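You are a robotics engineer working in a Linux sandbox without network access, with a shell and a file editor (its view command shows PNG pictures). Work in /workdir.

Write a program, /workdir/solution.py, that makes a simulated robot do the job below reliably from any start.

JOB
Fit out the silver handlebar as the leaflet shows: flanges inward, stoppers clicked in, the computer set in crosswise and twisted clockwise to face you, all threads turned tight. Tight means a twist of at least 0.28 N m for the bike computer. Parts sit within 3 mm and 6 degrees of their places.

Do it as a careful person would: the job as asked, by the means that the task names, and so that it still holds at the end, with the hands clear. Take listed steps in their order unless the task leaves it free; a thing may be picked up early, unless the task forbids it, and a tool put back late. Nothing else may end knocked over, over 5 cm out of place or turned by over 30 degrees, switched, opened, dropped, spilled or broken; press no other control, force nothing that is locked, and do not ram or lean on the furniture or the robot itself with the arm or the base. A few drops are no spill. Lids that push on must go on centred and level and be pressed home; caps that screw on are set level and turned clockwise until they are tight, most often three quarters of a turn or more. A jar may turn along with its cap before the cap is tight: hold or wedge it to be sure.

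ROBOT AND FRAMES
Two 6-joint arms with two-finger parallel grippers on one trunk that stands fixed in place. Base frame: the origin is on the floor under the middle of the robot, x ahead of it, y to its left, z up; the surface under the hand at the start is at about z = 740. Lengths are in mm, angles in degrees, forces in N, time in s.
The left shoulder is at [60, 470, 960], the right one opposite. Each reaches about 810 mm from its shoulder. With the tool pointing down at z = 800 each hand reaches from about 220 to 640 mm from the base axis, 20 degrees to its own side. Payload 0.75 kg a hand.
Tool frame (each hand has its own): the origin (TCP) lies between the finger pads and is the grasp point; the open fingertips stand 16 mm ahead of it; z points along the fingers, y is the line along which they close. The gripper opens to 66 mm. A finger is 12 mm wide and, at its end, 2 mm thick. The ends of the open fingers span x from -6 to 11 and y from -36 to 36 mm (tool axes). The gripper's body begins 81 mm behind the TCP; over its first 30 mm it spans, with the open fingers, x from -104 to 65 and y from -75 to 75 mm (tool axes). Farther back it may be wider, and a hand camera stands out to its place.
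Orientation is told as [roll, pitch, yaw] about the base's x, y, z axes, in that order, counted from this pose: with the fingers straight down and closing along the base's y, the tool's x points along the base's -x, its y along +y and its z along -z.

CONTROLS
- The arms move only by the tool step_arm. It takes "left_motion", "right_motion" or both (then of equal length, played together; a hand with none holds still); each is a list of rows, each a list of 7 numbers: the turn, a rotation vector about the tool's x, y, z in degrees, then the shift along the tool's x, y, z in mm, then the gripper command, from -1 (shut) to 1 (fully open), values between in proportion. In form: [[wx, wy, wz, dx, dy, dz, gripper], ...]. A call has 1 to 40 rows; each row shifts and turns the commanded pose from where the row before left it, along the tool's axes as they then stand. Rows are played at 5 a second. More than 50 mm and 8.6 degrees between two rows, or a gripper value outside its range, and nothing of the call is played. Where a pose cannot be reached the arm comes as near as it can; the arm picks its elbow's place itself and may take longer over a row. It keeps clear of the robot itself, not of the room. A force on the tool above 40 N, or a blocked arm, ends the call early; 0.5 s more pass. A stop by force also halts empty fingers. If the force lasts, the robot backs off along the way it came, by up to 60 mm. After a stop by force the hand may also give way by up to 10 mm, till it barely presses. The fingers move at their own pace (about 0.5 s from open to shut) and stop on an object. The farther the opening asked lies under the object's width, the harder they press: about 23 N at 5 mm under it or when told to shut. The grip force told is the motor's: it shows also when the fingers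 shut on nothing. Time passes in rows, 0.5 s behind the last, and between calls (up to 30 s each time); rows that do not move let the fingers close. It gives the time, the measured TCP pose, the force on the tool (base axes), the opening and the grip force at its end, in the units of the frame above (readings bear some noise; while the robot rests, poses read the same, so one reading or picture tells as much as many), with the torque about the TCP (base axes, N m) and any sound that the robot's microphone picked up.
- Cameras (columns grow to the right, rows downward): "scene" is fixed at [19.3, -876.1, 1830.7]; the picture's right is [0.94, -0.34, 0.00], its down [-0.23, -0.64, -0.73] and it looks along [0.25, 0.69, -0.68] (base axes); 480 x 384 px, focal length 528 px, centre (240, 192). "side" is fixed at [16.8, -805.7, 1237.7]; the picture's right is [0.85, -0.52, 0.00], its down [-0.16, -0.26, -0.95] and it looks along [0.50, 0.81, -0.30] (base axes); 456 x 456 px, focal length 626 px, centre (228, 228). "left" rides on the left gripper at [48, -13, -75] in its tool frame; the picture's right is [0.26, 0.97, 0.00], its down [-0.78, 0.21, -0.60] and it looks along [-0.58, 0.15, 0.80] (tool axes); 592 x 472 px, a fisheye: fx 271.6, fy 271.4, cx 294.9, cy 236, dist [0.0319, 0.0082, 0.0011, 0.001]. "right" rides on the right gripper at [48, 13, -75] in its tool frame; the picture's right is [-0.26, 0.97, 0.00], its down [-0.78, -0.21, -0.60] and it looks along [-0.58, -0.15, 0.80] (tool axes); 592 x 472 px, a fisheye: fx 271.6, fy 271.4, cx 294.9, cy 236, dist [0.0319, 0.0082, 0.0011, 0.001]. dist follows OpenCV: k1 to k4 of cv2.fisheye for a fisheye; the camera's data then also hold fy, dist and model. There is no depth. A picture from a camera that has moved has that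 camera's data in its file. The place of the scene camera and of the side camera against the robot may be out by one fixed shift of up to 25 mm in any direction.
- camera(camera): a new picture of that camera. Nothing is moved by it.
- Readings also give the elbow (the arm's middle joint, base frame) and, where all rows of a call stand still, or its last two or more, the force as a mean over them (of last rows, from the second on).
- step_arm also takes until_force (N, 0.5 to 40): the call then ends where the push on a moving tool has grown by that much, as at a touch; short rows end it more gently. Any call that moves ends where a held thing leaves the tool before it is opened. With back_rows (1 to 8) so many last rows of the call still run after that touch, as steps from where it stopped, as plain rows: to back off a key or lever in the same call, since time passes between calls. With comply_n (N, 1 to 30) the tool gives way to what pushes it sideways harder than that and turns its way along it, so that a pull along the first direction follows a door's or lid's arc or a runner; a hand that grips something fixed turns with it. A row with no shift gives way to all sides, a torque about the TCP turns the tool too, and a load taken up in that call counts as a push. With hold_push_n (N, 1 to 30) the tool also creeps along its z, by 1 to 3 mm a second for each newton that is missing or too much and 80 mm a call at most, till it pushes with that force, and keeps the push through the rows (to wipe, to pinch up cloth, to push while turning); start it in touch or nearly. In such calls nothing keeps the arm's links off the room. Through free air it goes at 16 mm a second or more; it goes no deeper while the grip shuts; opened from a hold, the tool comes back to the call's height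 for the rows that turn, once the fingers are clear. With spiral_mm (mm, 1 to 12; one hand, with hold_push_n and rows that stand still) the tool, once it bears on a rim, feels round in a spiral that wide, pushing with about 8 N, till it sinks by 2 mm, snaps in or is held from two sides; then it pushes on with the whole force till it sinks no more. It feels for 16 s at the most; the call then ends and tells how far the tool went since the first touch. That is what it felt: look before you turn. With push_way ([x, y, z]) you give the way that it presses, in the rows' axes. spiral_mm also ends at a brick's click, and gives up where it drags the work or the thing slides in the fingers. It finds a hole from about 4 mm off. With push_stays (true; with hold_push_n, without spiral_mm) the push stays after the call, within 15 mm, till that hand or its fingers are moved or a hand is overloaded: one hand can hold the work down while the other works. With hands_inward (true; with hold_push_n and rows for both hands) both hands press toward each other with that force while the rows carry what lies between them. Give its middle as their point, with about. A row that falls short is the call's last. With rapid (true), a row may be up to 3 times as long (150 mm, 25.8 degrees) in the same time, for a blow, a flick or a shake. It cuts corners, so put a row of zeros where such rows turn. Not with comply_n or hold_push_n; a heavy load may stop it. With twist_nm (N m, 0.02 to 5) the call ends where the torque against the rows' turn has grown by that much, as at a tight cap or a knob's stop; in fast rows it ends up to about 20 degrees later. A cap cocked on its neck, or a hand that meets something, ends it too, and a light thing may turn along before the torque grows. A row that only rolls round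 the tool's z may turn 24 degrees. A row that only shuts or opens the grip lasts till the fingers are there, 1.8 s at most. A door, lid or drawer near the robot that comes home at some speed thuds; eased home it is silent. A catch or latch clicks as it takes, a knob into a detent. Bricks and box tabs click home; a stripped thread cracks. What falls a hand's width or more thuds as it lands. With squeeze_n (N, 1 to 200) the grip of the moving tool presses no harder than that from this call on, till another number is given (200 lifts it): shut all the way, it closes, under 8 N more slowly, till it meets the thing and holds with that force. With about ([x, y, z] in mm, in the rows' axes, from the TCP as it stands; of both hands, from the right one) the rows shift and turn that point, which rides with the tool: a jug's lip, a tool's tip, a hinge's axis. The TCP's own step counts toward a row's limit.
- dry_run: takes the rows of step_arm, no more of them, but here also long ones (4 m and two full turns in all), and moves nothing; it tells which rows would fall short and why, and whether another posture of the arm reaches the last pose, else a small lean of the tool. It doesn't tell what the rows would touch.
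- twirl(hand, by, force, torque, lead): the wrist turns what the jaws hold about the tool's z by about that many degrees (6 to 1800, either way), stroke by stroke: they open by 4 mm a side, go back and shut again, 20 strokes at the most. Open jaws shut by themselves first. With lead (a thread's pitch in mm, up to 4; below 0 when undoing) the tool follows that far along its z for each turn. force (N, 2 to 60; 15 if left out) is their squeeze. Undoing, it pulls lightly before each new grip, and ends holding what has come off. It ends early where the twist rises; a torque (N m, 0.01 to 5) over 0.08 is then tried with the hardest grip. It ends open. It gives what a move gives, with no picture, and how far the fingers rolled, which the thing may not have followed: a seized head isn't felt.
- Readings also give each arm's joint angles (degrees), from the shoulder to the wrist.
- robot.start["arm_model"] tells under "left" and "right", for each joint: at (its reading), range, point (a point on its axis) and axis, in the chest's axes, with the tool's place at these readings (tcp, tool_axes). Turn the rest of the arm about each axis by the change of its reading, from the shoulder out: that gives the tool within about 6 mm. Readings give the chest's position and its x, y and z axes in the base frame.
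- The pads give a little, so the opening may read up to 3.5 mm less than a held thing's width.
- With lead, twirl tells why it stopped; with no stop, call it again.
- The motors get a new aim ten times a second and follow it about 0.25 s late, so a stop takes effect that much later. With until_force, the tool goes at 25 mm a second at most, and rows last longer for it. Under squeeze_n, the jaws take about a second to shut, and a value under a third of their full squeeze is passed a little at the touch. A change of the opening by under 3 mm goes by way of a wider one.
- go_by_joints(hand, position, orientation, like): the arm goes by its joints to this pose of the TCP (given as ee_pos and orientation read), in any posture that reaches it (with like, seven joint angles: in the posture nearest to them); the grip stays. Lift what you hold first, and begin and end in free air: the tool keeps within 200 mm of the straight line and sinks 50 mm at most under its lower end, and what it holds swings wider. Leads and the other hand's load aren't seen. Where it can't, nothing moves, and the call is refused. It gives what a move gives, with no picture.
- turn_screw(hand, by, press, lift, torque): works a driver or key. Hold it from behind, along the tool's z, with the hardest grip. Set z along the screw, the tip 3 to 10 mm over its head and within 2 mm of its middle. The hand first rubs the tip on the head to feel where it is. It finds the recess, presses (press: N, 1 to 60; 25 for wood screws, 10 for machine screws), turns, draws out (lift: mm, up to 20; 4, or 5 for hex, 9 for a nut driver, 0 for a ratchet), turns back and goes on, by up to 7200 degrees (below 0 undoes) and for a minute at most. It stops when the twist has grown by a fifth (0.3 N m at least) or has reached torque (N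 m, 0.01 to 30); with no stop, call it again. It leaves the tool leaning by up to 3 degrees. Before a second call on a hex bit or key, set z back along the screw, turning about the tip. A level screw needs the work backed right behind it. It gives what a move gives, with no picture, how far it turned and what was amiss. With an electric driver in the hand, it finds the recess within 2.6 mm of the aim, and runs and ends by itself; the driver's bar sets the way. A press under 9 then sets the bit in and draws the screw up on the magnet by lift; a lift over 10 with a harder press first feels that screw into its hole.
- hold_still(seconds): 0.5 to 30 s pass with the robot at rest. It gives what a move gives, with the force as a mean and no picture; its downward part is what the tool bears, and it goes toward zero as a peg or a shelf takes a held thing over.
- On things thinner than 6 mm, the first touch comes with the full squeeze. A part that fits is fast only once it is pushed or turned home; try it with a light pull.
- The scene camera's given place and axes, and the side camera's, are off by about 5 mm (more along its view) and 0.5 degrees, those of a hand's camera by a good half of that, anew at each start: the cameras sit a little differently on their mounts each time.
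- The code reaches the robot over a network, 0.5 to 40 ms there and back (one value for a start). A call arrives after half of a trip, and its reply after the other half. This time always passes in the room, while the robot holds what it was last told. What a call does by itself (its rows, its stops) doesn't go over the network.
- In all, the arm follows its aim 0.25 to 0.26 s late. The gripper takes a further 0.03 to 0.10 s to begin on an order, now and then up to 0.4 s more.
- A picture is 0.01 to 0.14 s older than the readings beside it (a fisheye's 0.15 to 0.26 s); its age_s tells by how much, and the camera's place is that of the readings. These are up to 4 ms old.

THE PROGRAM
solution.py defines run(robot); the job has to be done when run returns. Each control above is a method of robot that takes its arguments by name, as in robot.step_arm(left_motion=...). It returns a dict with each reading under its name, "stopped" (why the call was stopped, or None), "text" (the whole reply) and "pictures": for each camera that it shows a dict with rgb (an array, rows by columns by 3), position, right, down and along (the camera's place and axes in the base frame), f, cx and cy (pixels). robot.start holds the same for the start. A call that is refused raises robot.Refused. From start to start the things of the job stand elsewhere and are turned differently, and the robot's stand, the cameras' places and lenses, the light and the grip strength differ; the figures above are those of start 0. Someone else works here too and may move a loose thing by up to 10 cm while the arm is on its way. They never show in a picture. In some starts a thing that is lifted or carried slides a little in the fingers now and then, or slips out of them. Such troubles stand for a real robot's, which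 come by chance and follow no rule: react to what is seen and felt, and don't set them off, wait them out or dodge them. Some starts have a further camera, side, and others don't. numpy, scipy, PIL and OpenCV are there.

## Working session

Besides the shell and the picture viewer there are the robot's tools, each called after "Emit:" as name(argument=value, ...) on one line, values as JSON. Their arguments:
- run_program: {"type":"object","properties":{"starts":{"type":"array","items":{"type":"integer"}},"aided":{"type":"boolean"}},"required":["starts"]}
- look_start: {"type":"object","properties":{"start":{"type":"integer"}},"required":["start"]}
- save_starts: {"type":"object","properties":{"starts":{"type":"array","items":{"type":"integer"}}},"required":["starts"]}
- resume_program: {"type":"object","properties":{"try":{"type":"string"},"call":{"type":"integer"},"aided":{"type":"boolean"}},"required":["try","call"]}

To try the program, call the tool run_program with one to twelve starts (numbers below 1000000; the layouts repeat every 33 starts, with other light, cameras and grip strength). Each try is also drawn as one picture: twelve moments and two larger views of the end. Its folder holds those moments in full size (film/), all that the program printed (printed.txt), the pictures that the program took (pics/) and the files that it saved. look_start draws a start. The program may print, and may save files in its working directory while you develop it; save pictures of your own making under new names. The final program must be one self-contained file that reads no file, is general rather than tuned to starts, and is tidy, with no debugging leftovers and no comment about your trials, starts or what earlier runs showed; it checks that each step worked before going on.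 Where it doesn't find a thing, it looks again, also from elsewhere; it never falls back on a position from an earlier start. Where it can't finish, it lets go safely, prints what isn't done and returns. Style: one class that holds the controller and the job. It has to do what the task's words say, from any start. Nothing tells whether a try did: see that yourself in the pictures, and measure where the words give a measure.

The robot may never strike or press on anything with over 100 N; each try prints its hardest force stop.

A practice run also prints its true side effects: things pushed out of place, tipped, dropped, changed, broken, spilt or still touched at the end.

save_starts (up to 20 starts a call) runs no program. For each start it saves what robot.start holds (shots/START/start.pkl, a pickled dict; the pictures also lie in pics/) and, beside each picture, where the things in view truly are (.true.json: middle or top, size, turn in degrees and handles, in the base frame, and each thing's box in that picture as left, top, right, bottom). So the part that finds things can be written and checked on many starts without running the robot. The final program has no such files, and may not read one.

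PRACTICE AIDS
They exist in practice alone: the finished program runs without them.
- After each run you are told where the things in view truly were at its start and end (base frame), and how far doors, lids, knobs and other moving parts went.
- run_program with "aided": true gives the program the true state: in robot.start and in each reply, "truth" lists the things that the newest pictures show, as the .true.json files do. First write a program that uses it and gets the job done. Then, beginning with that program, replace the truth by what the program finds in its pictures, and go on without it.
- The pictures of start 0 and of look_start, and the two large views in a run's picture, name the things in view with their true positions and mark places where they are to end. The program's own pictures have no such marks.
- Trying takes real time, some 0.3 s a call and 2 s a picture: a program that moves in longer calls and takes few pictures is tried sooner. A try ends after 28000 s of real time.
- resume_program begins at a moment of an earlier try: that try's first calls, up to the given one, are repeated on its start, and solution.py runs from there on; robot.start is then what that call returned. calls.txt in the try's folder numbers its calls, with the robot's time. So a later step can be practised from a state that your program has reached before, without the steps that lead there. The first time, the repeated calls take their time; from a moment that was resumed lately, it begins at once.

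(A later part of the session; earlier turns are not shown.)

```bash
cd /workdir; cat src/20_calib.py src/30_vision.py src/35_find.py
```

```text
    # ------------------------------------------------------------------ self-calibration

    def features(self, view):
        grey = cv2.cvtColor(view["rgb"], cv2.COLOR_RGB2GRAY)
        usable = cv2.erode(self.unhidden(view), np.ones((13, 13), np.uint8))
        keys, words = cv2.SIFT_create(1500, contrastThreshold=0.008).detectAndCompute(grey, usable)
        pixels = np.array([k.pt for k in keys]) - 0.25
        colour = sample(cv2.blur(view["rgb"], (9, 9)), pixels[None])[0] + 1.0
        tint = np.log(colour[:, :2] / colour[:, 1:])
        plain = np.linalg.norm(tint - np.median(tint, axis=0), axis=1) < 0.05
        return to_rays(view["lens"], pixels), np.sqrt(words / words.sum(1, keepdims=True)), plain

    @staticmethod
    def matches(features, cameras, gate):
        """Features seen in two pictures: the pictures' numbers, both rays, and whether they are grey."""
        found = []
        for i, (rays_i, words_i, plain) in enumerate(features):
            for j, (rays_j, words_j, _) in enumerate(features[:i]):
                base = cameras[j][:3, 3] - cameras[i][:3, 3]
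                if not 15 < np.linalg.norm(base) < 380:
                    continue
                across = unit(np.cross(rays_i @ cameras[i][:3, :3].T, base)) @ cameras[j][:3, :3]
                alike = words_i @ words_j.T
                alike[np.abs(across.astype(np.float32) @ rays_j.T.astype(np.float32)) > gate] = 0
                own, best = np.arange(len(alike)), alike.argmax(1)
                mutual, first = alike.argmax(0)[best] == own, 1 - alike[own, best]
                alike[own, best] = 0
                good = mutual & (first < 0.55 * (1 - alike.max(1))) & (first < 0.08)
                found += [(i, j, rays_i[k], rays_j[best[k]], plain[k]) for k in own[good]]
        return [np.array(column) for column in zip(*found)]

    @staticmethod
    def match_errors(A, B, rays_a, rays_b):
        """Per match, in radians: how far the rays miss each other and the table; and where they meet."""
        a, b = np.einsum("nij,nj->ni", A[:, :3, :3], rays_a), np.einsum("nij,nj->ni", B[:, :3, :3], rays_b)
        base = B[:, :3, 3] - A[:, :3, 3]
        across_a, across_b = np.cross(a, base), np.cross(b, base)
        miss = (across_a * b).sum(1) / np.sqrt((across_a ** 2).sum(1) + (across_b ** 2).sum(1))
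        normal = np.cross(a, b)
        meet = A[:, :3, 3] + a * (-(across_b * normal).sum(1) / (normal ** 2).sum(1))[:, None]
        on_table = A[:, :3, 3] + a * ((TABLE - A[:, 2, 3]) / np.minimum(a[:, 2], -0.05))[:, None]
        height = (np.cross(unit(on_table - B[:, :3, 3]), b) * unit(across_a)).sum(1) / 1.5
        return np.stack([miss, height], 1), meet

    def calibrate(self, views):
        """Finds the joints' zero errors and the cameras' seats from what overlapping pictures share.

        Gives the number of matches that agree with the table's height, and the matched points in the room."""
        count = len(views)
        seats = dict(self.mount)
        spread = np.r_[np.tile(np.r_[np.array([1, .6, .6, 2.5, 2.5, 2.5]) * DEG, self.SEAT_SPREAD], 2),
                       np.tile(self.VIEW_SPREAD, count)]

        def cameras(x):
            for k, hand in enumerate(HANDS):
                self.offset[hand] = x[12 * k:12 * k + 6]
                self.mount[hand] = nudged(seats[hand], x[12 * k + 6:12 * k + 12])
            for view, fix in zip(views, x[24:].reshape(-1, 6)):
                view["fix"] = fix
            return np.array([self.camera(view) for view in views])

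        def adjust(x, found, on_table, scales):
            a, b, rays_a, rays_b = found[:4]
            columns = np.concatenate([6 * a[:, None] + np.arange(6), 6 * b[:, None] + np.arange(6)], 1)
            tiny = np.diag([1e-3] * 3 + [1e-6] * 3)
            for scale in scales:
                C = cameras(x)
                chain = np.c_[np.zeros((6 * count, 24)), np.eye(6 * count)]
                for k in range(24):
                    moved = cameras(x + 1e-5 * np.eye(len(x))[k])
                    chain[:, k] = np.concatenate([difference(m, c) for m, c in zip(moved, C)]) / 1e-5
                errors = self.match_errors(C[a], C[b], rays_a, rays_b)[0]
                J = np.zeros((len(a), 2, 12))
                for k, step in enumerate(tiny):
                    moved = np.array([nudged(c, step) for c in C])
                    J[..., k] = (self.match_errors(moved[a], C[b], rays_a, rays_b)[0] - errors) / step[k]
                    J[..., 6 + k] = (self.match_errors(C[a], moved[b], rays_a, rays_b)[0] - errors) / step[k]
                weight = np.c_[np.ones(len(a)), on_table] / (1 + (errors / scale) ** 2) ** 2 / (1.5 * scale) ** 2
                weight[:, 1] *= np.abs(errors[:, 0]) < 2 * scale
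                H, g = np.zeros((6 * count, 6 * count)), np.zeros(6 * count)
                np.add.at(H, (columns[:, :, None], columns[:, None, :]), np.einsum("nri,nr,nrj->nij", J, weight, J))
                np.add.at(g, columns, np.einsum("nri,nr->ni", J, weight * errors))
                x = x - np.linalg.solve(chain.T @ H @ chain + np.diag(spread ** -2), chain.T @ g + x / spread ** 2)
            C = cameras(x)
            return (x,) + self.match_errors(C[a], C[b], rays_a, rays_b)

        features = [self.features(view) for view in views]
        x = np.zeros(len(spread))
        found = self.matches(features, cameras(x), 0.2)
        x, errors, meet = adjust(x, found, np.zeros(len(found[0])), np.geomspace(0.1, 0.002, 10))
        found = self.matches(features, cameras(x), 0.012)
        x, errors, meet = adjust(x, found, np.zeros(len(found[0])), [0.003, 0.002])
        on_table = (found[4] & (np.abs(meet - [470, 0, TABLE]) < [210, 520, 20]).all(1) & (np.abs(errors[:, 0]) < 0.003))
        x, errors, meet = adjust(x, found, on_table, [0.03, 0.015, 0.008, 0.004, 0.002, 0.0015, 0.0015, 0.0015])
        return int((np.abs(errors[on_table]) < 0.003).all(1).sum()), meet[np.abs(errors[:, 0]) < 0.003]

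    # ------------------------------------------------------------------ fitting outlines

    def unhidden(self, view):
        """The pixels that show the room rather than the hand or the lens's rim."""
        if "free" not in view:
            lens, seat = view["lens"], self.mount[view["hand"]]
            size = view["rgb"].shape[1::-1]
            grid = np.stack(np.meshgrid(np.linspace(0, size[0], 74), np.linspace(0, size[1], 59)), -1)
            rays = to_rays(lens, grid)
            margin = np.minimum(rays @ seat[2, :3] - 0.2, rays[..., 2] - 0.44).astype(np.float32)
            free = (cv2.resize(margin, size) > 0).astype(np.uint8)
            for side in (-1, 1):
                for piece in FINGER:
                    corners = apply(inverse(seat), (np.array(piece) + EY * view["width"] / 2) * [1, side, 1])
                    flat = corners[:, :2] / np.maximum(corners[:, 2:], 1)
                    hull = unit(corners[cv2.convexHull(flat.astype(np.float32), returnPoints=False)[:, 0]])
                    edge = np.linspace(hull, np.roll(hull, -1, 0), 8, axis=1).reshape(-1, 3)
                    cv2.fillPoly(free, [np.round(to_pixels(lens, edge)).astype(np.int32)], 0)
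            view["free"] = cv2.erode(free, np.ones((5, 5), np.uint8))
        return view["free"]

    def in_sight(self, view, pixels):
        return sample(cv2.copyMakeBorder(self.unhidden(view), 1, 1, 1, 1, cv2.BORDER_CONSTANT, value=0), pixels + 1)

    def balanced(self, view):
        """The picture scaled so that the table's grey is one in each channel."""
        rgb = view["rgb"].astype(np.float32)
        usable = rgb[::4, ::4][self.unhidden(view)[::4, ::4] > 0] + 1
        tint = np.log(usable[:, :2] / usable[:, 1:])
        grey = (np.abs(tint) < 0.2).all(1) & (usable[:, 1] > 45) & (usable.max(1) < 245)
        grey &= (np.abs(tint - np.median(tint[grey], axis=0)) < 0.05).all(1)
        return rgb / np.median(usable[grey], axis=0)

    def evidence(self, view, colour):
        """A picture that is the higher the more a pixel has this colour."""
        if colour not in view:
            rgb = view["plain"] if "plain" in view else cv2.GaussianBlur(self.balanced(view), (0, 0), 0.6)
            red, green, blue = np.moveaxis(rgb, -1, 0)
            light = rgb.mean(2)
            view[colour] = {"blue": lambda: np.clip((blue - red) / (light + 0.25), 0, 1),
                            "orange": lambda: np.clip((red - green) / (light + 0.25) - 0.15, 0, 1),
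                            "dark": lambda: np.clip(1.2 - 1.2 * rgb.max(2), 0, 1),
                            "green": lambda: np.clip((8 * green - 4 * (red + blue)) / (light + 0.25), 0, 1),
                            "display": lambda: np.clip(6 * green - 3 * (red + blue), 0, 1) * (light > 0.8),
                            "plain": lambda: rgb,
                            "metal": lambda: 1.5 * np.log(rgb + 0.2)}[colour]()
        return view[colour]

    def edges(self, solid, T, view, reach):
        """For each outline point in sight: its direction, how far off the picture's edge is (mm), pixels per mm, contrast."""
        local = inverse(self.camera(view)) @ T
        points, normals = outline(solid, inverse(local)[:3, 3])
        pixels = to_pixels(view["lens"], apply(local, points))
        across = (to_pixels(view["lens"], apply(local, points + 0.1 * normals)) - pixels) / 0.1
        scale = np.linalg.norm(across, axis=1)
        seen = self.in_sight(view, pixels[:, None] + unit(across)[:, None] * np.array([[-2], [2]])).min(1) > 0
        if seen.sum() < 4:
            return None
        points, normals, pixels, across, scale = (a[seen] for a in (points, normals, pixels, across, scale))
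        half = int(np.ceil(2 * np.clip(reach * np.median(scale), 1.5, 30)))
        steps = np.arange(-half - 6, half + 7) / 2
        probes = pixels[:, None] + steps[:, None] * unit(across)[:, None]
        sideways = unit(across)[:, None, ::-1] * [1, -1]
        fall, change = (np.mean([sample(self.evidence(view, colour), probes + k * sideways) for k in (-1, 0, 1)], axis=0)
                        for colour in (solid["colour"], "plain"))
        fall, change = fall[:, :-4] - fall[:, 4:], change[:, :-4] - change[:, 4:]
        if fall.ndim == 3:
            fall = np.linalg.norm(fall - gaussian_filter1d(fall, 4, axis=1), axis=2)
        fall = fall * (minimum_filter1d(self.in_sight(view, probes), 5, axis=1)[:, 2:-2] > 0)
        fall = (fall * (fall >= maximum_filter1d(fall, 3, axis=1)))[:, 4:-4]
        rows, best = np.arange(len(fall)), (fall / (1 + (2 * steps[6:-6] / half) ** 2)).argmax(1)
        # The colour score finds the edge; the plain colours, which blur evenly, place it.
        near = change[rows[:, None], best[:, None] + np.arange(1, 8)]
        near = (near * unit(near[:, 2:5].sum(1))[:, None]).sum(2)
        peak = near[:, 1:-1].argmax(1)
        before, top, after = (near[rows, peak + k] for k in range(3))
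        between = np.clip((after - before) / np.maximum(2 * top - before - after, 1e-6), -1, 1) / 2
        return points, normals, (steps[6:-6][best] + (peak - 2 + between) / 2) / scale, scale, fall[rows, best]

    def fit(self, solid, guess, views, spread, axes=np.eye(4), reaches=(6, 4, 2.5, 1.5, 1, 0.7)):
        """Lays the solid's outline on the pictures' edges; gives its pose and the share of the outline that is met.

        spread holds the guess's uncertainty along and about the axes of that frame, in mm and degrees."""
        T, share = guess, 0.0
        own = np.kron(np.eye(2), axes[:3, :3].T @ guess[:3, :3])
        firmness = own.T @ np.diag((np.array(spread) * np.repeat([1, DEG], 3)) ** -2.0) @ own
        for reach in reaches:
            found = [e for e in (self.edges(shape, T, view, reach) for shape in solid.get("marks", [solid]) for view in views) if e]
            if not found:
                return guess, 0.0
            points, normals, off, scale, contrast = (np.concatenate(column) for column in zip(*found))
            J = np.c_[normals, np.cross(points, normals)]
            trust = np.clip(contrast / 0.15, 0, 1) ** 2 * (contrast > 0.03)
            noise = np.maximum(0.5 / scale + 0.1, reach / 4)
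            gone, x = difference(inverse(guess) @ T, np.eye(4)), np.zeros(6)
            for width in (3, 2, 1.5, 1.5):
                weight = trust / (1 + ((off - J @ x) / (width * noise)) ** 2) ** 2 / (8 * noise ** 2)
                x = np.linalg.solve(J.T @ (J * weight[:, None]) + firmness, J.T @ (weight * off) - firmness @ gone)
            T = T @ nudged(np.eye(4), x)
            share = (trust * (np.abs(off - J @ x) < 2 * noise)).sum() / max(len(off), 25)
        return T, share


    # ------------------------------------------------------------------ finding things

    def patches(self, solid, views, low, high):
        """Middle and long axis of each place in this box where the pictures agree on the solid's colour, best first."""
        colour, radius = solid["patch"]
        xs, ys, zs = (np.arange(a, b, step) for a, b, step in zip(low, high, (3, 3, 8)))
        points = np.stack(np.meshgrid(zs, xs, ys, indexing="ij"), -1)[..., [1, 2, 0]]
        total, weights = np.zeros(points.shape[:3]), np.full(points.shape[:3], 0.02)
        for view in views:
            local = apply(inverse(self.camera(view)), points).astype(np.float32)
            pixels = to_pixels(view["lens"], local)
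            weight = self.in_sight(view, pixels) * (200 / np.linalg.norm(local, axis=-1)) ** 3
            total += weight * sample(self.evidence(view, colour), pixels)
            weights += weight
        mean = total / weights
        score = gaussian_filter(mean, (0, radius / 3, radius / 3)) - gaussian_filter(mean, (0, radius, radius))
        tops = np.argwhere((score == maximum_filter(score, (9, int(radius * 2.5), int(radius * 2.5)))) & (score > 0.1))
        found = []
        for k, i, j in tops[np.argsort(-score[tuple(tops.T)])]:
            near = np.linalg.norm(points[k] - points[k, i, j], axis=-1) < max(4 * radius, 7 * radius - 21)
            pieces = label(near & (gaussian_filter(mean[k], 1) > 0.6 * gaussian_filter(mean[k], radius / 3)[i, j]))[0]
            inside = points[k][(pieces == pieces[i, j]) & near]
            long = np.linalg.eigh(np.cov(inside[:, :2].T))[1][:, 1]
            found.append((inside.mean(0) if radius > 10 else points[k, i, j], np.arctan2(long[1], long[0])))
        return found

    def best_views(self, point, views, count=4):
        """The views that show this point largest, with nothing of the hand or the stand before it."""
        scores = []
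        for view in views:
            camera = self.camera(view)
            local = apply(inverse(camera), point + 12 * np.vstack([np.eye(3), -np.eye(3)]))
            seen = self.in_sight(view, to_pixels(view["lens"], local)[None]).mean()
            way = camera[:3, 3] - point
            hidden = distances(self.stand_blocks, point + unit(way) * np.arange(45, np.linalg.norm(way), 8)[:, None]).min() < 4
            scores.append(seen ** 2 * (0.3 if hidden else 1) / np.linalg.norm(way))
        return [views[k] for k in np.argsort(scores)[::-1][:count] if scores[k] > 0.4 * max(scores)]

    def find(self, solid, views, low, high, count=1):
        """Poses of up to that many such things in this box."""
        found = []
        for middle, long in self.patches(solid, views, low, high)[:count + 6]:
            if any(np.linalg.norm(middle - T[:3, 3]) < 20 for T, _ in found):
                continue
            near = self.best_views(middle, views)
            best, share = None, 0.0
            for tilt, yaw, height in solid["postures"]:
                guess = frame(about(2, long + yaw * DEG) @ about(1, tilt * DEG), (*middle[:2], TABLE + height))
                T, met = self.fit(solid, guess, near, (6, 6, 6, 2, 2, 20), reaches=(8, 6, 4, 2.5, 1.5, 1, 0.7))
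                if met > share:
                    best, share = T, met
                if share > 0.85 and (solid not in (GRIP, COMPUTER) or yaw > 90):
                    break
            self.note(solid, middle, best, share)
            if share > 0.5:
                found.append((best, share))
            if sum(share > 0.75 for _, share in found) == count:
                break
        return [T for T, _ in sorted(found, key=lambda entry: -entry[1])[:count]]

    def locate_stand(self, views):
        """Finds the computer mount and both ends of the bar."""
        for mount in self.find(MOUNT, views, (450, -300, TABLE + 122), (800, 300, TABLE + 160), 2):
            for yaw in sorted(np.arange(-30, 30.1, 1.5), key=abs):
                S = frame(about(2, yaw * DEG), mount[:3, 3])
                fits = {}
                for hand in HANDS:
                    guess = S @ bar_end(SIDE[hand])
                    near = self.best_views(apply(guess, 30 * EZ), views)
                    fits[hand] = self.fit(BAR_END, guess, near, (6, 4, 5, 0.5, 1, 0.1), guess, (8, 6, 4, 2.5, 1.5, 1, 0.7))
                    self.note(BAR_END, guess[:3, 3], *fits[hand])
                if min(share for _, share in fits.values()) > 0.45:
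                    self.ends = {hand: T for hand, (T, _) in fits.items()}
                    across = (self.ends["left"] - self.ends["right"])[:3, 3]
                    self.stand = axis_frame(mount[:3, 3], EZ, across)
                    self.stand_blocks = stand_blocks(self.stand)
                    return True
        return False

    def locate_leaflet(self, points):
        """The leaning leaflet behind the bar as an obstacle, from matched points; without them, as near as it can stand."""
        local = apply(inverse(self.stand), points)
        local = local[(np.abs(local - (90, 0, 0)) < (170, 340, 120)).all(1)]
        best, middle, slope = 15, np.array([45.0, 0, 0]), about(1, -54 * DEG)
        for yaw in np.arange(-24, 24.1, 2) * DEG:
            R = about(2, yaw) @ about(1, -54 * DEG)
            depth = local @ R[:, 2]
            for level in np.arange(-130, -15, 4):
                flat = np.abs(depth - level) < 5
                if flat.sum() > best:
                    best, slope = flat.sum(), R
                    middle = R @ [0, np.percentile(local[flat] @ R[:, 1], (3, 97)).mean(), level]
        return block(self.stand @ frame(slope, middle) @ frame(p=(0, 0, -30)), (230, 250, 33))
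```

```bash
cd /workdir; cat src/40_plan.py src/45_survey.py
```

```text
    # ------------------------------------------------------------------ planning

    def obstacles(self, skip=None):
        lying = [part for part in self.parts if part is not skip and part["pose"] is not None]
        return self.fixtures + [b for part in lying for b in blocks_of(part["solid"], part["pose"])]

    def leeway(self, hand, q):
        """By how many degrees the arm stays clear of its limits and of a straight elbow or wrist."""
        motors = q - self.offset[hand]
        room = np.minimum(motors - self.limits[hand][0], self.limits[hand][1] - motors).min(-1) - 4 * DEG
        return np.min([room, q[..., 2] - 13 * DEG, q[..., 4] - 15 * DEG, 140 * DEG - np.abs(q[..., 3])], axis=0) / DEG

    def gaps(self, hand, q, width, blocks, load=None):
        """For sets of joint angles: the room left round the fingertips with their load, and round the rest of the arm."""
        elbow, wrist, T, _ = self.chain(hand, q)
        fingers = np.vstack([(FINGER_BALLS + [0, width / 2, 0, 0]) * [1, side, 1, 1] for side in (-1, 1)])
        front = fingers[:, 2] > -20
        tips = fingers[front] if load is None else np.vstack([fingers[front], load])
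        balls = np.vstack([tips, fingers[~front], HAND_BALLS])
        points = balls[:, :3] @ np.swapaxes(T[..., :3, :3], -1, -2) + T[..., None, :3, 3]
        forearm = wrist[..., None, :] + np.linspace(0.15, 1, 6)[:, None] * (elbow - wrist)[..., None, :]
        room = distances(blocks, np.concatenate([points, forearm], -2)) - np.r_[balls[:, 3], np.full(6, 38)]
        return room[..., :len(tips)].min(-1), room[..., len(tips):].min(-1)

    def load(self, hand):
        part = self.held[hand]
        return None if part is None else balls_of(part["solid"], part["in_hand"])

    def width(self, hand):
        return max(self.opening[hand], self.reply[hand + "_width"])

    def route(self, hand, goal):
        """A joint path to the goal that keeps clear of everything known, slower where it is tight; or None."""
        start, blocks = self.true_q(hand), self.obstacles()

        def room(q):
            return np.minimum(*self.gaps(hand, q, self.width(hand), blocks, self.load(hand)))

        ends = self.pose(hand, np.array([start, goal]))
        ends_room = room(np.array([start, goal]))

        def passable(a, b):
            q = np.array([a] + self.spaced(hand, [a, b], 14, 5))
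            away = np.linalg.norm(self.pose(hand, q)[:, None, :3, 3] - ends[:, :3, 3], axis=-1)
            return (room(q) > np.minimum(25, (ends_room - 1.5 + 0.15 * away).min(1))).all()

        nodes, way = np.array([start, goal]), [0, 1]
        if not passable(start, goal):
            chance = np.random.default_rng(0)
            vias = [shifted(T, by) for T in ends for d in (25, 60, 120, 200) for by in (d * EZ, -d * T[:3, 2], d * (EZ - EX) / 1.4, -d * EX)]
            for share in chance.uniform(-0.1, 1.1, 60):
                T = self.pose(hand, start + share * (goal - start))
                vias.append(frame(turn(chance.normal(0, 0.15, 3)) @ T[:3, :3], (*(T[:2, 3] + chance.normal((-30, 0), 50)), chance.uniform(880, 1060))))
            vias = self.joints(hand, np.array(vias))
            nodes = np.vstack([nodes, vias[(self.leeway(hand, vias) > 0) & (room(vias) > min(25, ends_room.min()))]])
            cost = np.linalg.norm((nodes[:, None] - nodes) * [5, 5, 4, 1.5, 2, 1], axis=-1) + 0.3
            passed = set()
            while True:
                length, before = dijkstra(cost, indices=1, return_predecessors=True)
                if np.isinf(length[0]):
                    return None
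                way = [0]
                while way[-1] != 1:
                    way.append(before[way[-1]])
                for i, j in zip(way[:-1], way[1:]):
                    if (i, j) not in passed and not passable(nodes[i], nodes[j]):
                        cost[i, j] = cost[j, i] = np.inf
                        break
                    passed.add((i, j))
                else:
                    break
        path = np.array([start] + self.spaced(hand, nodes[way], 5, 1.1))
        rows = np.r_[0, np.cumsum(1 / np.clip(room(path[1:]) / 7, 2, 6.5))]
        at = np.linspace(0, rows[-1], int(np.ceil(rows[-1])) + 1)[1:]
        return np.stack([np.interp(at, rows, angles) for angles in path.T], -1)

    def travel(self, hand, T):
        """Takes the tool to T through free air."""
        goal = self.joints(hand, T)
        path = self.route(hand, goal) if self.leeway(hand, goal) > -2 else None
        if path is None:
            raise RuntimeError(f"the {hand} hand finds no free way")
        if self.follow({hand: path}):
            raise RuntimeError(f"the {hand} hand was stopped on its way")

    @staticmethod
    def approach(T, distances_off):
        """Tool poses that lie back from T along the fingers."""
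        return T[..., None, :, :] @ frame(p=-np.array(distances_off)[:, None] * EZ)

    def strain(self, hand, q):
        """The cost of working near the arm's limits."""
        leeway = self.leeway(hand, q)
        return np.where(leeway > 0, (np.maximum(20 - leeway, 0) / 10) ** 2, np.inf)

    @staticmethod
    def crowding(tips, body):
        """The cost of passing with only so much room round the fingertips and round the arm."""
        cost = 0.6 * np.maximum(4 - tips, 0) ** 2 + (np.maximum(20 - body, 0) / 4) ** 2
        return np.where((tips > -1) & (body > 2), cost, np.inf)

    def grasp_costs(self, hand, part, tools, prices, margin=0.0):
        """What it costs to take the part with each of these tool poses, and the way in and the opening for each.

        Poses that cannot come within the margin of the best are not looked into."""
        shape = tools.shape[:-2]
        tools, prices = tools.reshape(-1, 4, 4), np.broadcast_to(prices, shape).ravel()
        costs, entries = np.full(len(tools), np.inf), np.zeros((len(tools), 4))
        queue = np.flatnonzero((tools[:, 2, 2] < -0.25) & (prices < np.inf))
        least = prices[queue] + self.strain(hand, self.joints(hand, tools[queue]))
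        queue, least = queue[np.argsort(least)], np.sort(least)
        blocks, across = np.array(self.obstacles(part)), part["solid"]["across"]
        for first in range(0, len(queue), 40):
            if least[first] >= costs.min() + margin:
                break
            some = queue[first:first + 40]
            shut, body = self.gaps(hand, self.joints(hand, tools[some]), across - 2, blocks)
            possible = self.crowding(shut, body) < np.inf
            some, shut = some[possible], shut[possible]
            for upward, slack, price in ((0, 16, 0), (0, 9, 2), (1, 16, 0.5), (1, 9, 2.5)) if len(some) else ():
                ways = upward * EZ - (1 - upward) * tools[some, :3, 2]
                q = self.joints(hand, frame(p=ways[:, None] * np.array([[0], [12], [28], [48], [70]])) @ tools[some, None])
                tips, body = (gap.min(1) for gap in self.gaps(hand, q, across + slack, blocks))
                cost = prices[some] + price + self.strain(hand, q).max(1) + self.crowding(np.minimum(tips, shut), body)
                better = cost < costs[some]
                costs[some[better]], entries[some[better]] = cost[better], np.c_[ways, np.full(len(some), across + slack)][better]
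        return costs.reshape(shape), entries.reshape(shape + (4,))

    def threading(self, hand, in_hand, stations):
        """The best way for this hand to carry a part, held like that, along the bar: its cost and its tool pose at the bar's end."""
        rolls = np.arange(-48, 49, 8.0)
        upright = inverse(axis_frame(in_hand[:3, 3], in_hand[:3, 2], -EZ))
        at_end = self.ends[hand] @ frame(about(2, rolls * DEG)) @ upright
        q = self.joints(hand, frame(p=np.outer(stations, self.ends[hand][:3, 2])) @ at_end[:, None])
        tips, body = (gap.min(1) for gap in self.gaps(hand, q, RELEASE, self.fixtures))
        leeway = self.leeway(hand, q).min(1)
        cost = (rolls / 30) ** 2 + self.crowding(tips, body + 4) + (np.maximum(30 - leeway, 0) / 10) ** 2
        cost[leeway < 0] = np.inf
        return cost.min(), at_end[cost.argmin()]

    @staticmethod
    def holds(solid):
        """Ways to hold a round part, as (along, pitch, depth, cost); best with no finger ahead of the face that it is seated on."""
        if solid is GRIP:
            return [(along, pitch, depth, ((along - 15) / 25) ** 2 + (pitch / 25) ** 2 + (depth - 3) / 4)
                    for along in (-25, 0, 20) for pitch in (-20, 0, 20, 40) for depth in (3, 7, 10)]
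        face, best = (4.4, 12) if solid is COLLAR else (4.3, 45)
        ways = []
        for pitch in (-45, -20, 0, 12, 28, 45, 60):
            for depth in (3, 7, 10):
                sin, cos = np.sin(pitch * DEG), np.cos(pitch * DEG)
                flush = face - max(6 * cos + (15 - depth) * sin, (11.5 - 0.24 * depth) * cos - 8 * sin)
                price = ((pitch - best) / 25) ** 2 + abs(depth - (3 if pitch < 20 and pitch > -10 else 7)) / 4
                ways += [(max(flush, -6), pitch, depth, price + max(-6 - flush, 0)), (0, pitch, depth, price + 6)]
        return ways

    def grasps(self, solid, price_of):
        """Tool poses in the part's frame with their prices, for the holds to which price_of gives one."""
        if solid is COMPUTER:
            holds = [(clasping(flip, lean, along), (along / 20) ** 2) for flip in (0, 180)
                     for lean in (-40, -20, 0, 20, 32, 40, 46, 52) for along in (-24, -12, 0, 12, 24)]
            turns = np.eye(4)[None]
        else:
            holds = [(holding(np.eye(4), along, 0, pitch, depth), price) for along, pitch, depth, price in self.holds(solid)]
            turns = frame(about(2, np.arange(0, 360, 6) * DEG))
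            turns = np.vstack([turns, frame(about(1, np.pi)) @ turns]) if solid is COLLAR else turns
        prices = [price + price_of(inverse(hold)) for hold, price in holds]
        return np.vstack([turns @ hold for hold, _ in holds]), np.repeat(prices, len(turns))

    def plan_pick(self, part, uses):
        """The best way to take the part where it lies; uses holds the grasps of each hand that may take it."""
        plans = []
        for hand, (grasps, prices) in uses.items():
            tools = part["pose"] @ grasps
            costs, entries = self.grasp_costs(hand, part, tools, prices + 8 * tools[:, 2, 1] ** 2)
            plans.append({"cost": costs.min(), "hand": hand, "grasp": grasps[costs.argmin()], "entry": entries[costs.argmin()]})
        return min(plans, key=lambda plan: plan["cost"])

    def free_places(self, part):
        """Poses on clear spots of the table in which the part could lie as it does now."""
        solid, R = part["solid"], part["pose"][:3, :3]
        height = max(outer * np.hypot(*R[2, :2]) - z * R[2, 2] for *ends, _, outer in solid["tubes"] for z in ends)
        spots = np.array([(x, self.stand[1, 3] + y, TABLE + 12) for x in range(265, 520, 30) for y in range(-440, 441, 35)])
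        size = np.linalg.norm(balls_of(solid, np.eye(4))[:, :3], axis=1).max()
        spots = spots[distances(self.obstacles(part)[1:], spots) > size + 18]
        yaws = np.arange(0, 360, 15 if solid is COMPUTER else 360 if abs(R[2, 2]) > 0.9 else 45) * DEG
        return frame(p=spots[:, None] + (height - 12) * EZ) @ frame(about(2, yaws) @ R)

    def plan_relay(self, part, uses):
        """The best way to move the part to a place from which it can be taken for its use; at worst to the middle of the table."""
        places = self.free_places(part).reshape(-1, 4, 4)
        carries = []
        for hand in HANDS:
            grasps, prices = self.grasps(part["solid"], lambda in_hand: 0)
            tools = part["pose"] @ grasps
            costs, entries = self.grasp_costs(hand, part, tools, prices + 8 * tools[:, 2, 1] ** 2, 8)
            good = np.argsort(costs)[:np.isfinite(costs).sum()]
            carries += [(hand, grasps[k], costs[k], entries[k]) for k in good[np.unique(np.geomspace(1, len(good), 14).astype(int)) - 1]] if len(good) else []
        if not carries or not len(places):
            return {"cost": np.inf}
        carrying = np.array([cost + self.strain(hand, self.joints(hand, places @ grasp)) for hand, grasp, cost, _ in carries]).min(0)
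        onward = 60 + np.linalg.norm(places[:, :2, 3] - (320, 0), axis=1) / 5
        for hand, (grasps, prices) in uses.items():
            good = np.flatnonzero(prices < prices.min() + 4)
            good = good[::len(good) // 40 + 1]
            costs = self.grasp_costs(hand, part, places[:, None] @ grasps[good], prices[good] + carrying[:, None], 4)[0]
            onward = np.fmin(onward, costs.min(1, initial=np.inf) - np.nan_to_num(carrying, posinf=0))
        plans = []
        for hand, grasp, cost, entry in carries:
            costs, exits = self.grasp_costs(hand, part, places @ grasp, cost + onward)
            k = costs.argmin()
            plans.append({"cost": costs[k], "hand": hand, "grasp": grasp, "entry": entry, "place": places[k], "exit": exits[k]})
        return min(plans, key=lambda plan: plan["cost"])

    # ------------------------------------------------------------------ surveying the table

    def move_both(self, position, yaw, lean):
        """Takes both hands to mirrored poses high over the table."""
        goals = {hand: self.joints(hand, downward(np.multiply(position, (1, SIDE[hand], 1)), -SIDE[hand] * yaw, lean)) for hand in HANDS}
        if self.follow({hand: self.spaced(hand, [self.true_q(hand), goals[hand]], 30, 7) for hand in HANDS}):
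            raise RuntimeError("a hand was stopped while looking round")

    def survey(self, shift=(0, 0, 0)):
        """Pictures of the whole table from both hands."""
        self.opening = dict.fromkeys(HANDS, OPEN)
        views = []
        for position, yaw, lean in SURVEY:
            self.move_both(np.add(position, shift), yaw, lean)
            self.play({hand: [self.aim[hand]] for hand in HANDS})
            views += [self.look(hand, rested=True) for hand in HANDS]
        self.move_both(*PARKED)
        return views

    def park(self, hand):
        position, yaw, lean = PARKED
        T = downward(np.multiply(position, (1, SIDE[hand], 1)), -SIDE[hand] * yaw, lean)
        if np.linalg.norm(difference(T, self.tool(hand)) * np.repeat([1, 100], 3)) > 25:
            self.travel(hand, T)

    def make_way(self, hand):
        """Parks the other hand."""
        self.park(HANDS[1 - HANDS.index(hand)])

    def get_bearings(self):
        """Calibrates the arms and finds the stand, the leaflet and the parts."""
        views, seats = [], dict(self.mount)
        for shift in ((0, 0, 0), (-25, -30, 30), (-10, 35, 50)):
            views = views[-20:] + self.survey(shift)
            self.mount = dict(seats)
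            agreeing, points = self.calibrate(views)
            if agreeing > 100 and self.locate_stand(views):
                break
        else:
            raise RuntimeError("the handlebar was not found")
        neighbours = [block(self.stand @ frame(p=(0, side * (off + 400), -140)), (600, 400, height))
                      for side in (-1, 1) for off, height in ((520, 55), (640, 200))]
        self.fixed = ROOM + self.stand_blocks + [self.locate_leaflet(points)] + neighbours
        self.take_stock(views)

    def take_stock(self, views):
        """Finds the parts that still lie on the table."""
        y = self.stand[1, 3]
        self.parts = [part for part in self.parts if part.get("fitted")]
        for solid, count in ((GRIP, 2), (COLLAR, 4), (STOPPER, 2), (COMPUTER, 1)):
            count -= sum(part["solid"] is solid for part in self.parts)
            found = self.find(solid, views, (195, y - 520, TABLE + 8), (660, y + 520, TABLE + 42), count) if count else []
            self.parts += [{"solid": solid, "pose": T} for T in found]
        for T in (part["pose"] for part in self.parts if part["solid"] is GRIP and 26 < part["pose"][2, 3] - TABLE < 40):
            T = axis_frame(T[:3, 3], T[:3, 2] * (1, 1, 0), EZ)
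            self.rests = [old for old in self.rests if np.linalg.norm(old[:3, 3] - T[:3, 3]) > 150] + [T]
        self.fixtures = self.fixed + [b for T in self.rests for b in rest_blocks(T)]
```

```bash
cd /workdir; cat src/50_pick.py src/55_bar.py src/60_computer.py
```

```text
    # ------------------------------------------------------------------ picking up

    def refit(self, part, views):
        """Measures a lying part anew; tells whether it is still about where it was."""
        solid, best = part["solid"], (None, 0.0)
        for reaches in ((4, 2.5, 1.5, 1, 0.7), (10, 7, 5, 3, 2, 1, 0.7)):
            best = max(best, self.fit(solid, part["pose"], views, (6, 6, 3, 2, 2, 10), reaches=reaches), key=lambda fit: fit[1])
            if best[1] > 0.7:
                break
        self.note(solid, part["pose"][:3, 3], *best)
        if best[1] > 0.5:
            part["pose"] = best[0]
        return best[1] > 0.5

    def pick(self, part, plan):
        """Takes the part as planned, looking at it twice on the way in, and draws it clear."""
        hand, way, name, views = plan["hand"], plan["entry"][:3], part["solid"]["name"], []
        self.opening[hand] = plan["entry"][3]
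        self.travel(hand, shifted(part["pose"] @ plan["grasp"], 70 * way))
        for off in (24, 0):
            views.append(self.look(hand))
            if not self.refit(part, views):
                raise LookupError(f"the {name} is not where it was")
            T = part["pose"] @ plan["grasp"]
            if self.slide(hand, shifted(T, off * way), 10 if off else 5):
                raise RuntimeError(f"the {hand} hand was stopped on its way to the {name}")
        self.settle(hand, T, 1.0, 3)
        self.tell(hand, "at", T)
        width = self.fingers(hand, 0)
        if abs(width - part["solid"]["across"] + 2) > 4.5:
            self.fingers(hand, plan["entry"][3])
            self.slide(hand, shifted(T, 70 * way))
            raise LookupError(f"the fingers did not close on the {name}")
        part["in_hand"] = inverse(plan["grasp"])
        part["in_hand"][[0, 2], 3] = (inverse(self.tool(hand)) @ part["pose"])[[0, 2], 3]
        if part["solid"] is COLLAR and part["in_hand"][0, 2] < 0:
            part["in_hand"] = part["in_hand"] @ frame(about(1, np.pi))
        part["pose"], self.held[hand] = None, part
        raised = shifted(self.tool(hand), 7 * EZ)
        self.slide(hand, raised, 5)
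        self.slide(hand, shifted(raised, 55 * way))

    def check_hold(self, hand, view):
        """Measures how the part lies in the fingers."""
        part, tool = self.held[hand], self.pose(hand, view["q"] + self.offset[hand])
        best = (None, 0.0)
        for x, z, angle in ((0, 0, 0), (0, 6, 0), (6, 0, 0), (-6, 0, 0), (0, -6, 0), (0, 0, 15), (0, 0, -15), (0, 4, 30), (0, 4, -30)):
            guess = tool @ frame(about(1, angle * DEG), (x, 0, z)) @ part["in_hand"]
            best = max(best, self.fit(part["solid"], guess, [view], (4, 0.7, 4, 3, 10, 3), tool, (4, 2.5, 1.5, 1, 0.7)), key=lambda fit: fit[1])
            if best[1] > 0.6:
                break
        self.note(part["solid"], apply(tool, part["in_hand"][:3, 3]), *best)
        if best[1] > 0.35:
            part["in_hand"] = inverse(tool) @ best[0]
        return best[1] > 0.35
    def set_down(self, hand, T, way, opening):
        """Lays the held part on the table with the tool at T."""
        part = self.held[hand]
        self.travel(hand, shifted(T, 8 * EZ + 50 * way))
        self.slide(hand, shifted(T, 8 * EZ))
        self.slide(hand, shifted(T, -2 * EZ), 3, free=False)
        part["pose"], self.held[hand] = self.tool(hand) @ part["in_hand"], None
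        self.fingers(hand, opening)
        self.slide(hand, shifted(self.tool(hand), 60 * way))

    def fetch(self, part, uses):
        """Takes the part in a hold that suits its use, first moving it to a better place if need be; gives the hand."""
        for _ in range(3):
            plan = self.plan_pick(part, uses)
            relay = self.plan_relay(part, uses) if plan["cost"] > 8 + min(prices.min() for _, prices in uses.values()) else plan
            if relay["cost"] + 6 >= plan["cost"]:
                break
            self.make_way(relay["hand"])
            self.pick(part, relay)
            self.set_down(relay["hand"], relay["place"] @ relay["grasp"], relay["exit"][:3], relay["exit"][3])
        if plan["cost"] == np.inf:
            raise RuntimeError(f"no hand can get at the {part['solid']['name']}")
        self.make_way(plan["hand"])
        self.pick(part, plan)
        return plan["hand"]


    # ------------------------------------------------------------------ fitting out the bar

    def on_bar(self, hand, s):
        return self.ends[hand] @ frame(p=s * EZ)

    def station(self, hand, T):
        """How far in from the bar's end T lies."""
        return (inverse(self.ends[hand]) @ T)[2, 3]

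    def sight_end(self, hand):
        """Measures the bar's end closely, with the camera of the hand that will work on it."""
        self.opening[hand], views = OPEN, []
        for roll in (-15, 30, 5):
            self.travel(hand, self.approach(holding(self.ends[hand], 5, SIDE[hand] * roll, 15), [40])[0])
            views.append(self.look(hand))
        T, share = self.fit(BAR_END, self.ends[hand], views, (4, 4, 4, 0.5, 0.7, 0.1), self.ends[hand])
        self.note(BAR_END, self.ends[hand][:3, 3], T, share)
        if share > 0.4:
            self.ends[hand] = axis_frame(T[:3, 3], T[:3, 2], EZ)

    def measure_on_bar(self, hand, solid, view, guesses):
        """The pose of a part on the bar as this view shows it, or None."""
        shape = dict(solid, shaft=11.1, tubes=solid["tubes"][:2])
        fits = [self.fit(shape, self.on_bar(hand, s), [view], (1.5, 1.5, 5, 0.7, 0.7, 0.1), self.ends[hand], (4, 2.5, 1.5, 1, 0.7))
                for s in guesses]
        T, share = max(fits, key=lambda fit: fit[1])
        self.note(shape, self.on_bar(hand, guesses[0])[:3, 3], T, share)
        return T if share > 0.4 else None

    def thread(self, hand, seat):
        """Carries the held part to the bar's end and feels it on."""
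        part, axis = self.held[hand], self.ends[hand][:3, 2]
        front = part["solid"]["tubes"][-1][1]
        for spiral in (4, 6, 9):
            cost, T = self.threading(hand, part["in_hand"], np.linspace(-front - 25, seat, 3))
            if cost == np.inf:
                break
            self.travel(hand, shifted(T, (-front - 20) * axis))
            aim = T @ part["in_hand"]
            self.check_hold(hand, self.look(hand))
            T = shifted(aim @ inverse(part["in_hand"]), (-front - 5) * axis)
            self.slide(hand, T, 4)
            self.settle(hand, T, 0.8, 2)
            self.tell(hand, "pre", T)
            self.look(hand)
            self.play({hand: [self.aim[hand]] * 3}, hold_push_n=6, spiral_mm=spiral, push_way=[float(v) for v in part["in_hand"][:3, 2]])
            self.anchor(hand)
            self.tell(hand, "spiral", T)
            if self.station(hand, self.tool(hand) @ part["in_hand"]) > min(8 - front, seat - 3):
                return True
            self.slide(hand, shifted(self.tool(hand), -18 * axis), 5, free=False)
        return False

    def push_home(self, hand, seat):
        """Slides the held part along the bar until it bears, and lets it go; gives the station that the arm felt."""
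        part, axis = self.held[hand], self.ends[hand][:3, 2]
        start = self.tool(hand)
        begin = self.station(hand, start @ part["in_hand"])
        for beyond in (14, 30):
            self.slide(hand, shifted(start, (seat + beyond - begin) * axis), 7, free=False)
            reached = self.station(hand, self.tool(hand) @ part["in_hand"])
            self.tell(hand, "home %.1f" % (reached - seat), shifted(start, (seat - begin) * axis))
            if reached > seat - 1 and (part["solid"] is not STOPPER or "snap" in self.heard):
                break
        self.slide(hand, shifted(self.tool(hand), -0.5 * axis), free=False)
        self.held[hand] = None
        self.fingers(hand, RELEASE)
        part["fitted"], part["pose"] = True, self.on_bar(hand, min(reached, seat))
        self.slide(hand, self.approach(self.tool(hand), [40])[0])
        return reached
    # ------------------------------------------------------------------ fitting the computer

    def in_socket(self, yaw, height=0.0):
        """The computer's pose in or over the mount; at yaw 90 it lies crosswise, at 0 it faces the rider."""
        return self.socket @ frame(about(2, np.asarray(yaw) * DEG), np.multiply.outer(SET_IN + np.asarray(height), EZ))

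    def bearing(self, hand):
        """The direction from this hand's shoulder to the mount."""
        x, y, _ = self.stand[:3, 3] - self.shoulder[hand]
        return np.arctan2(y, x) / DEG

    def setting(self, hand, in_hand):
        """What it costs to set the computer in when it is held like that, and how near to crosswise the arm can lay it."""
        yaws = np.r_[91:-20:-4.0]
        q = self.joints(hand, self.in_socket(yaws[:, None], np.array([0, 28])) @ inverse(in_hand))
        cost = (91 - yaws) / 12 + 3 * (yaws < 87) + 2 * self.strain(hand, q).max(1)
        some = cost < np.inf
        if some.any():
            cost[some] += self.crowding(*(gap.min(1) for gap in self.gaps(hand, q[some], 58, self.fixtures)))
        return cost.min(), yaws[cost.argmin()]

    def view_mount(self, hand, swing=0.0):
        """A picture of the mount from above and behind."""
        self.make_way(hand)
        R = about(2, (self.bearing(hand) + swing) * DEG)
        for back in range(35, 200, 10):
            T = downward(self.socket[:3, 3] + R @ (-back, 0, 62), self.bearing(hand) + swing, 25)
            if self.leeway(hand, self.joints(hand, T)) > 8:
                break
        self.travel(hand, T)
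        return self.look(hand)

    def sight_socket(self, views):
        T, share = self.fit(MOUNT, self.socket, views, (3, 3, 2, 0.5, 0.5, 0.1))
        self.note(MOUNT, self.socket[:3, 3], T, share)
        if share > 0.5:
            self.socket = frame(self.socket[:3, :3], T[:3, 3])

    def read_computer(self, hand, yaw):
        """Looks at the computer on the mount; gives its pose and its yaw, counted near the expected one, or None."""
        views = [self.view_mount(hand)]
        best = (None, 0.0)
        for off in sorted(range(-180, 180, 12), key=abs):
            best = max(best, self.fit(COMPUTER, self.in_socket(yaw + off), views, (3, 3, 1, 3, 3, 10)), key=lambda fit: fit[1])
            if best[1] > 0.8:
                break
        self.note(COMPUTER, self.in_socket(yaw)[:3, 3], *best)
        if best[1] < 0.55:
            return None, yaw
        local = inverse(self.in_socket(yaw)) @ best[0]
        return best[0], yaw + np.arctan2(local[1, 0], local[0, 0]) / DEG

    def set_in(self, hand):
        """Lowers the held computer into the mount; gives its yaw."""
        part = self.held[hand]
        yaw = self.setting(hand, part["in_hand"])[1]
        self.travel(hand, self.in_socket(yaw, 28) @ inverse(part["in_hand"]))
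        view = self.look(hand)
        self.check_hold(hand, view)
        self.sight_socket(self.socket_views + [view])
        T = self.in_socket(yaw, 9) @ inverse(part["in_hand"])
        self.slide(hand, T, 4)
        self.settle(hand, T, 0.7, 4)
        self.tell(hand, "over", T)
        self.slide(hand, shifted(T, -16 * EZ), 2.5, free=False)
        self.tell(hand, "in", shifted(T, -9 * EZ))
        return yaw

    def sweep(self, hand, grasp, yaws):
        """The cost of each step of turning the computer through these yaws in this grasp."""
        q = self.joints(hand, self.in_socket(yaws) @ grasp)
        cost = self.strain(hand, q)
        some = cost < np.inf
        if some.any():
            cost[some] += self.crowding(*self.gaps(hand, q[some], 56, self.fixtures)) / 4
        return cost

    def twist(self, hand, yaw):
        """Turns the held computer clockwise as far as the arm can; gives the yaw and whether it is tight."""
        in_hand = self.held[hand]["in_hand"]
        yaws = np.arange(yaw, -10, -1.5)
        yaws = yaws[np.cumsum(self.sweep(hand, inverse(in_hand), yaws)) < np.inf]
        path = self.joints(hand, self.in_socket(yaws, -5) @ inverse(in_hand))
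        quick = np.count_nonzero(yaws > 5)
        if quick > 2:
            self.follow({hand: path[2:quick:2]}, free=False, twist_nm=0.7)
        twist = 0.0
        for _ in range(14):
            local = inverse(self.socket) @ self.tool(hand) @ in_hand
            yaw, twist = np.arctan2(local[1, 0], local[0, 0]) / DEG, self.reply[hand + "_wrist_torque"][2]
            print("   tw %.1f" % yaw, local[:3, 3], self.reply[hand + "_wrist_torque"], self.reply[hand + "_force"], self.reply[hand + "_width"])
            if twist > 0.7 or quick >= len(yaws):
                break
            self.follow({hand: path[quick:quick + 1]}, free=False)
            quick += 1
        return yaw, twist > 0.55

    def let_go(self, hand):
        """Releases the computer on the mount and draws the hand away."""
        self.slide(hand, shifted(self.tool(hand), 0.3 * EZ), free=False)
        self.held[hand] = None
        self.fingers(hand, OPEN)
        self.slide(hand, shifted(self.tool(hand), 28 * unit(EZ - self.tool(hand)[:3, 2])))

    def plan_tightening(self):
        """The hand and the grasp that turn the computer to its stop best, and the highest yaw at which they can take it."""
        yaws, plans = np.arange(-7, 93, 4.0), []
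        for hand in HANDS:
            for lean in (30, 38, 44):
                for along in (-12, -24):
                    for roll in (0, -12, 12, -20, 20):
                        grasp = clasping(0, lean, along, roll, 9)
                        cost = self.sweep(hand, grasp, yaws)
                        plans.append((cost[:7].max() + (roll / 15) ** 2 + (along / 30) ** 2, hand, grasp, max(yaws[:7].max(), *yaws[np.cumsum(cost > 3.5) == 0], 0)))
        return min(plans, key=lambda plan: plan[0])

    def tighten(self, part, hand, grasp, yaw):
        """Takes the computer on the mount anew and twists it."""
        self.make_way(hand)
        self.opening[hand] = OPEN
        T = self.in_socket(yaw) @ grasp
        self.travel(hand, shifted(T, 32 * unit(EZ - T[:3, 2])))
        self.slide(hand, T, 5)
        self.settle(hand, T, 1.0, 3)
        self.tell(hand, "pinch", T)
        self.fingers(hand, 0)
        part["in_hand"], self.held[hand] = inverse(grasp), part
        yaw, tight = self.twist(hand, yaw)
        self.let_go(hand)
        return yaw, tight

    def pushing(self, yaws, sense, end, heading, lean, off=0.0):
        """Tool poses whose shut fingertips lie that far off the long side that turns the computer this way, near this end."""
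        side = -sense * end
        C = self.in_socket(yaws)
        across = np.abs(C[..., :3, 1] @ about(2, heading * DEG)[:, 1])
        point = C[..., :3, 3] + 24 * end * C[..., :3, 0] + (side * (23 + off + 2 * across))[..., None] * C[..., :3, 1] - 5 * EZ
        return frame(downward((0, 0, 0), heading, lean)[:3, :3], point) @ frame(p=(2, 0, -15))

    def nudge(self, yaw, goal):
        """Turns the computer in the mount toward the goal with a fingertip, as far as one push goes; gives the hand and the yaw."""
        sense = np.sign(goal - yaw)
        yaws = np.linspace(yaw, goal, int(abs(goal - yaw) / 3) + 2)[:26]
        plans = []
        for hand in HANDS:
            for end in (-1, 1):
                for heading in self.bearing(hand) + np.arange(-45, 46, 15):
                    slant = np.abs(wrap((yaws + 90 * sense * end - heading) * DEG)) / DEG
                    for lean in (28, 36, 44) if slant[0] < 65 else ():
                        q = self.joints(hand, self.pushing(yaws, sense, end, heading, lean, np.array([[0], [8]])))
                        cost = (self.strain(hand, q) + self.crowding(*self.gaps(hand, q, 0, self.fixtures)) / 4).max(0)
                        cost = np.maximum.accumulate(np.where(slant < 65, cost + (slant / 50) ** 2, np.inf)) + np.abs(yaws - goal) / 4
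                        plans.append((cost[1:].min(), hand, (sense, end, heading, lean), yaws[:cost[1:].argmin() + 2]))
        cost, hand, how, yaws = min(plans, key=lambda plan: plan[0])
        print("  nudge", cost, hand, how, yaws[[0, -1]])
        if cost == np.inf:
            raise RuntimeError("no fingertip can reach the computer on the mount")
        self.make_way(hand)
        self.opening[hand] = 0
        T = self.pushing(yaws[0], *how, 8)
        self.travel(hand, shifted(T, 25 * unit(EZ - T[:3, 2])))
        self.slide(hand, T, 5)
        self.follow({hand: self.joints(hand, self.pushing(np.r_[yaws[0] - sense * np.array([12, 8, 4]), yaws], *how))})
        self.tell(hand, "pushed", self.pushing(yaws[-1], *how))
        T = self.pushing(yaws[-1], *how, 8)
        self.slide(hand, T, 4)
        self.slide(hand, shifted(T, 25 * unit(EZ - T[:3, 2])))
        self.opening[hand] = OPEN
        return hand, yaws[-1]
```

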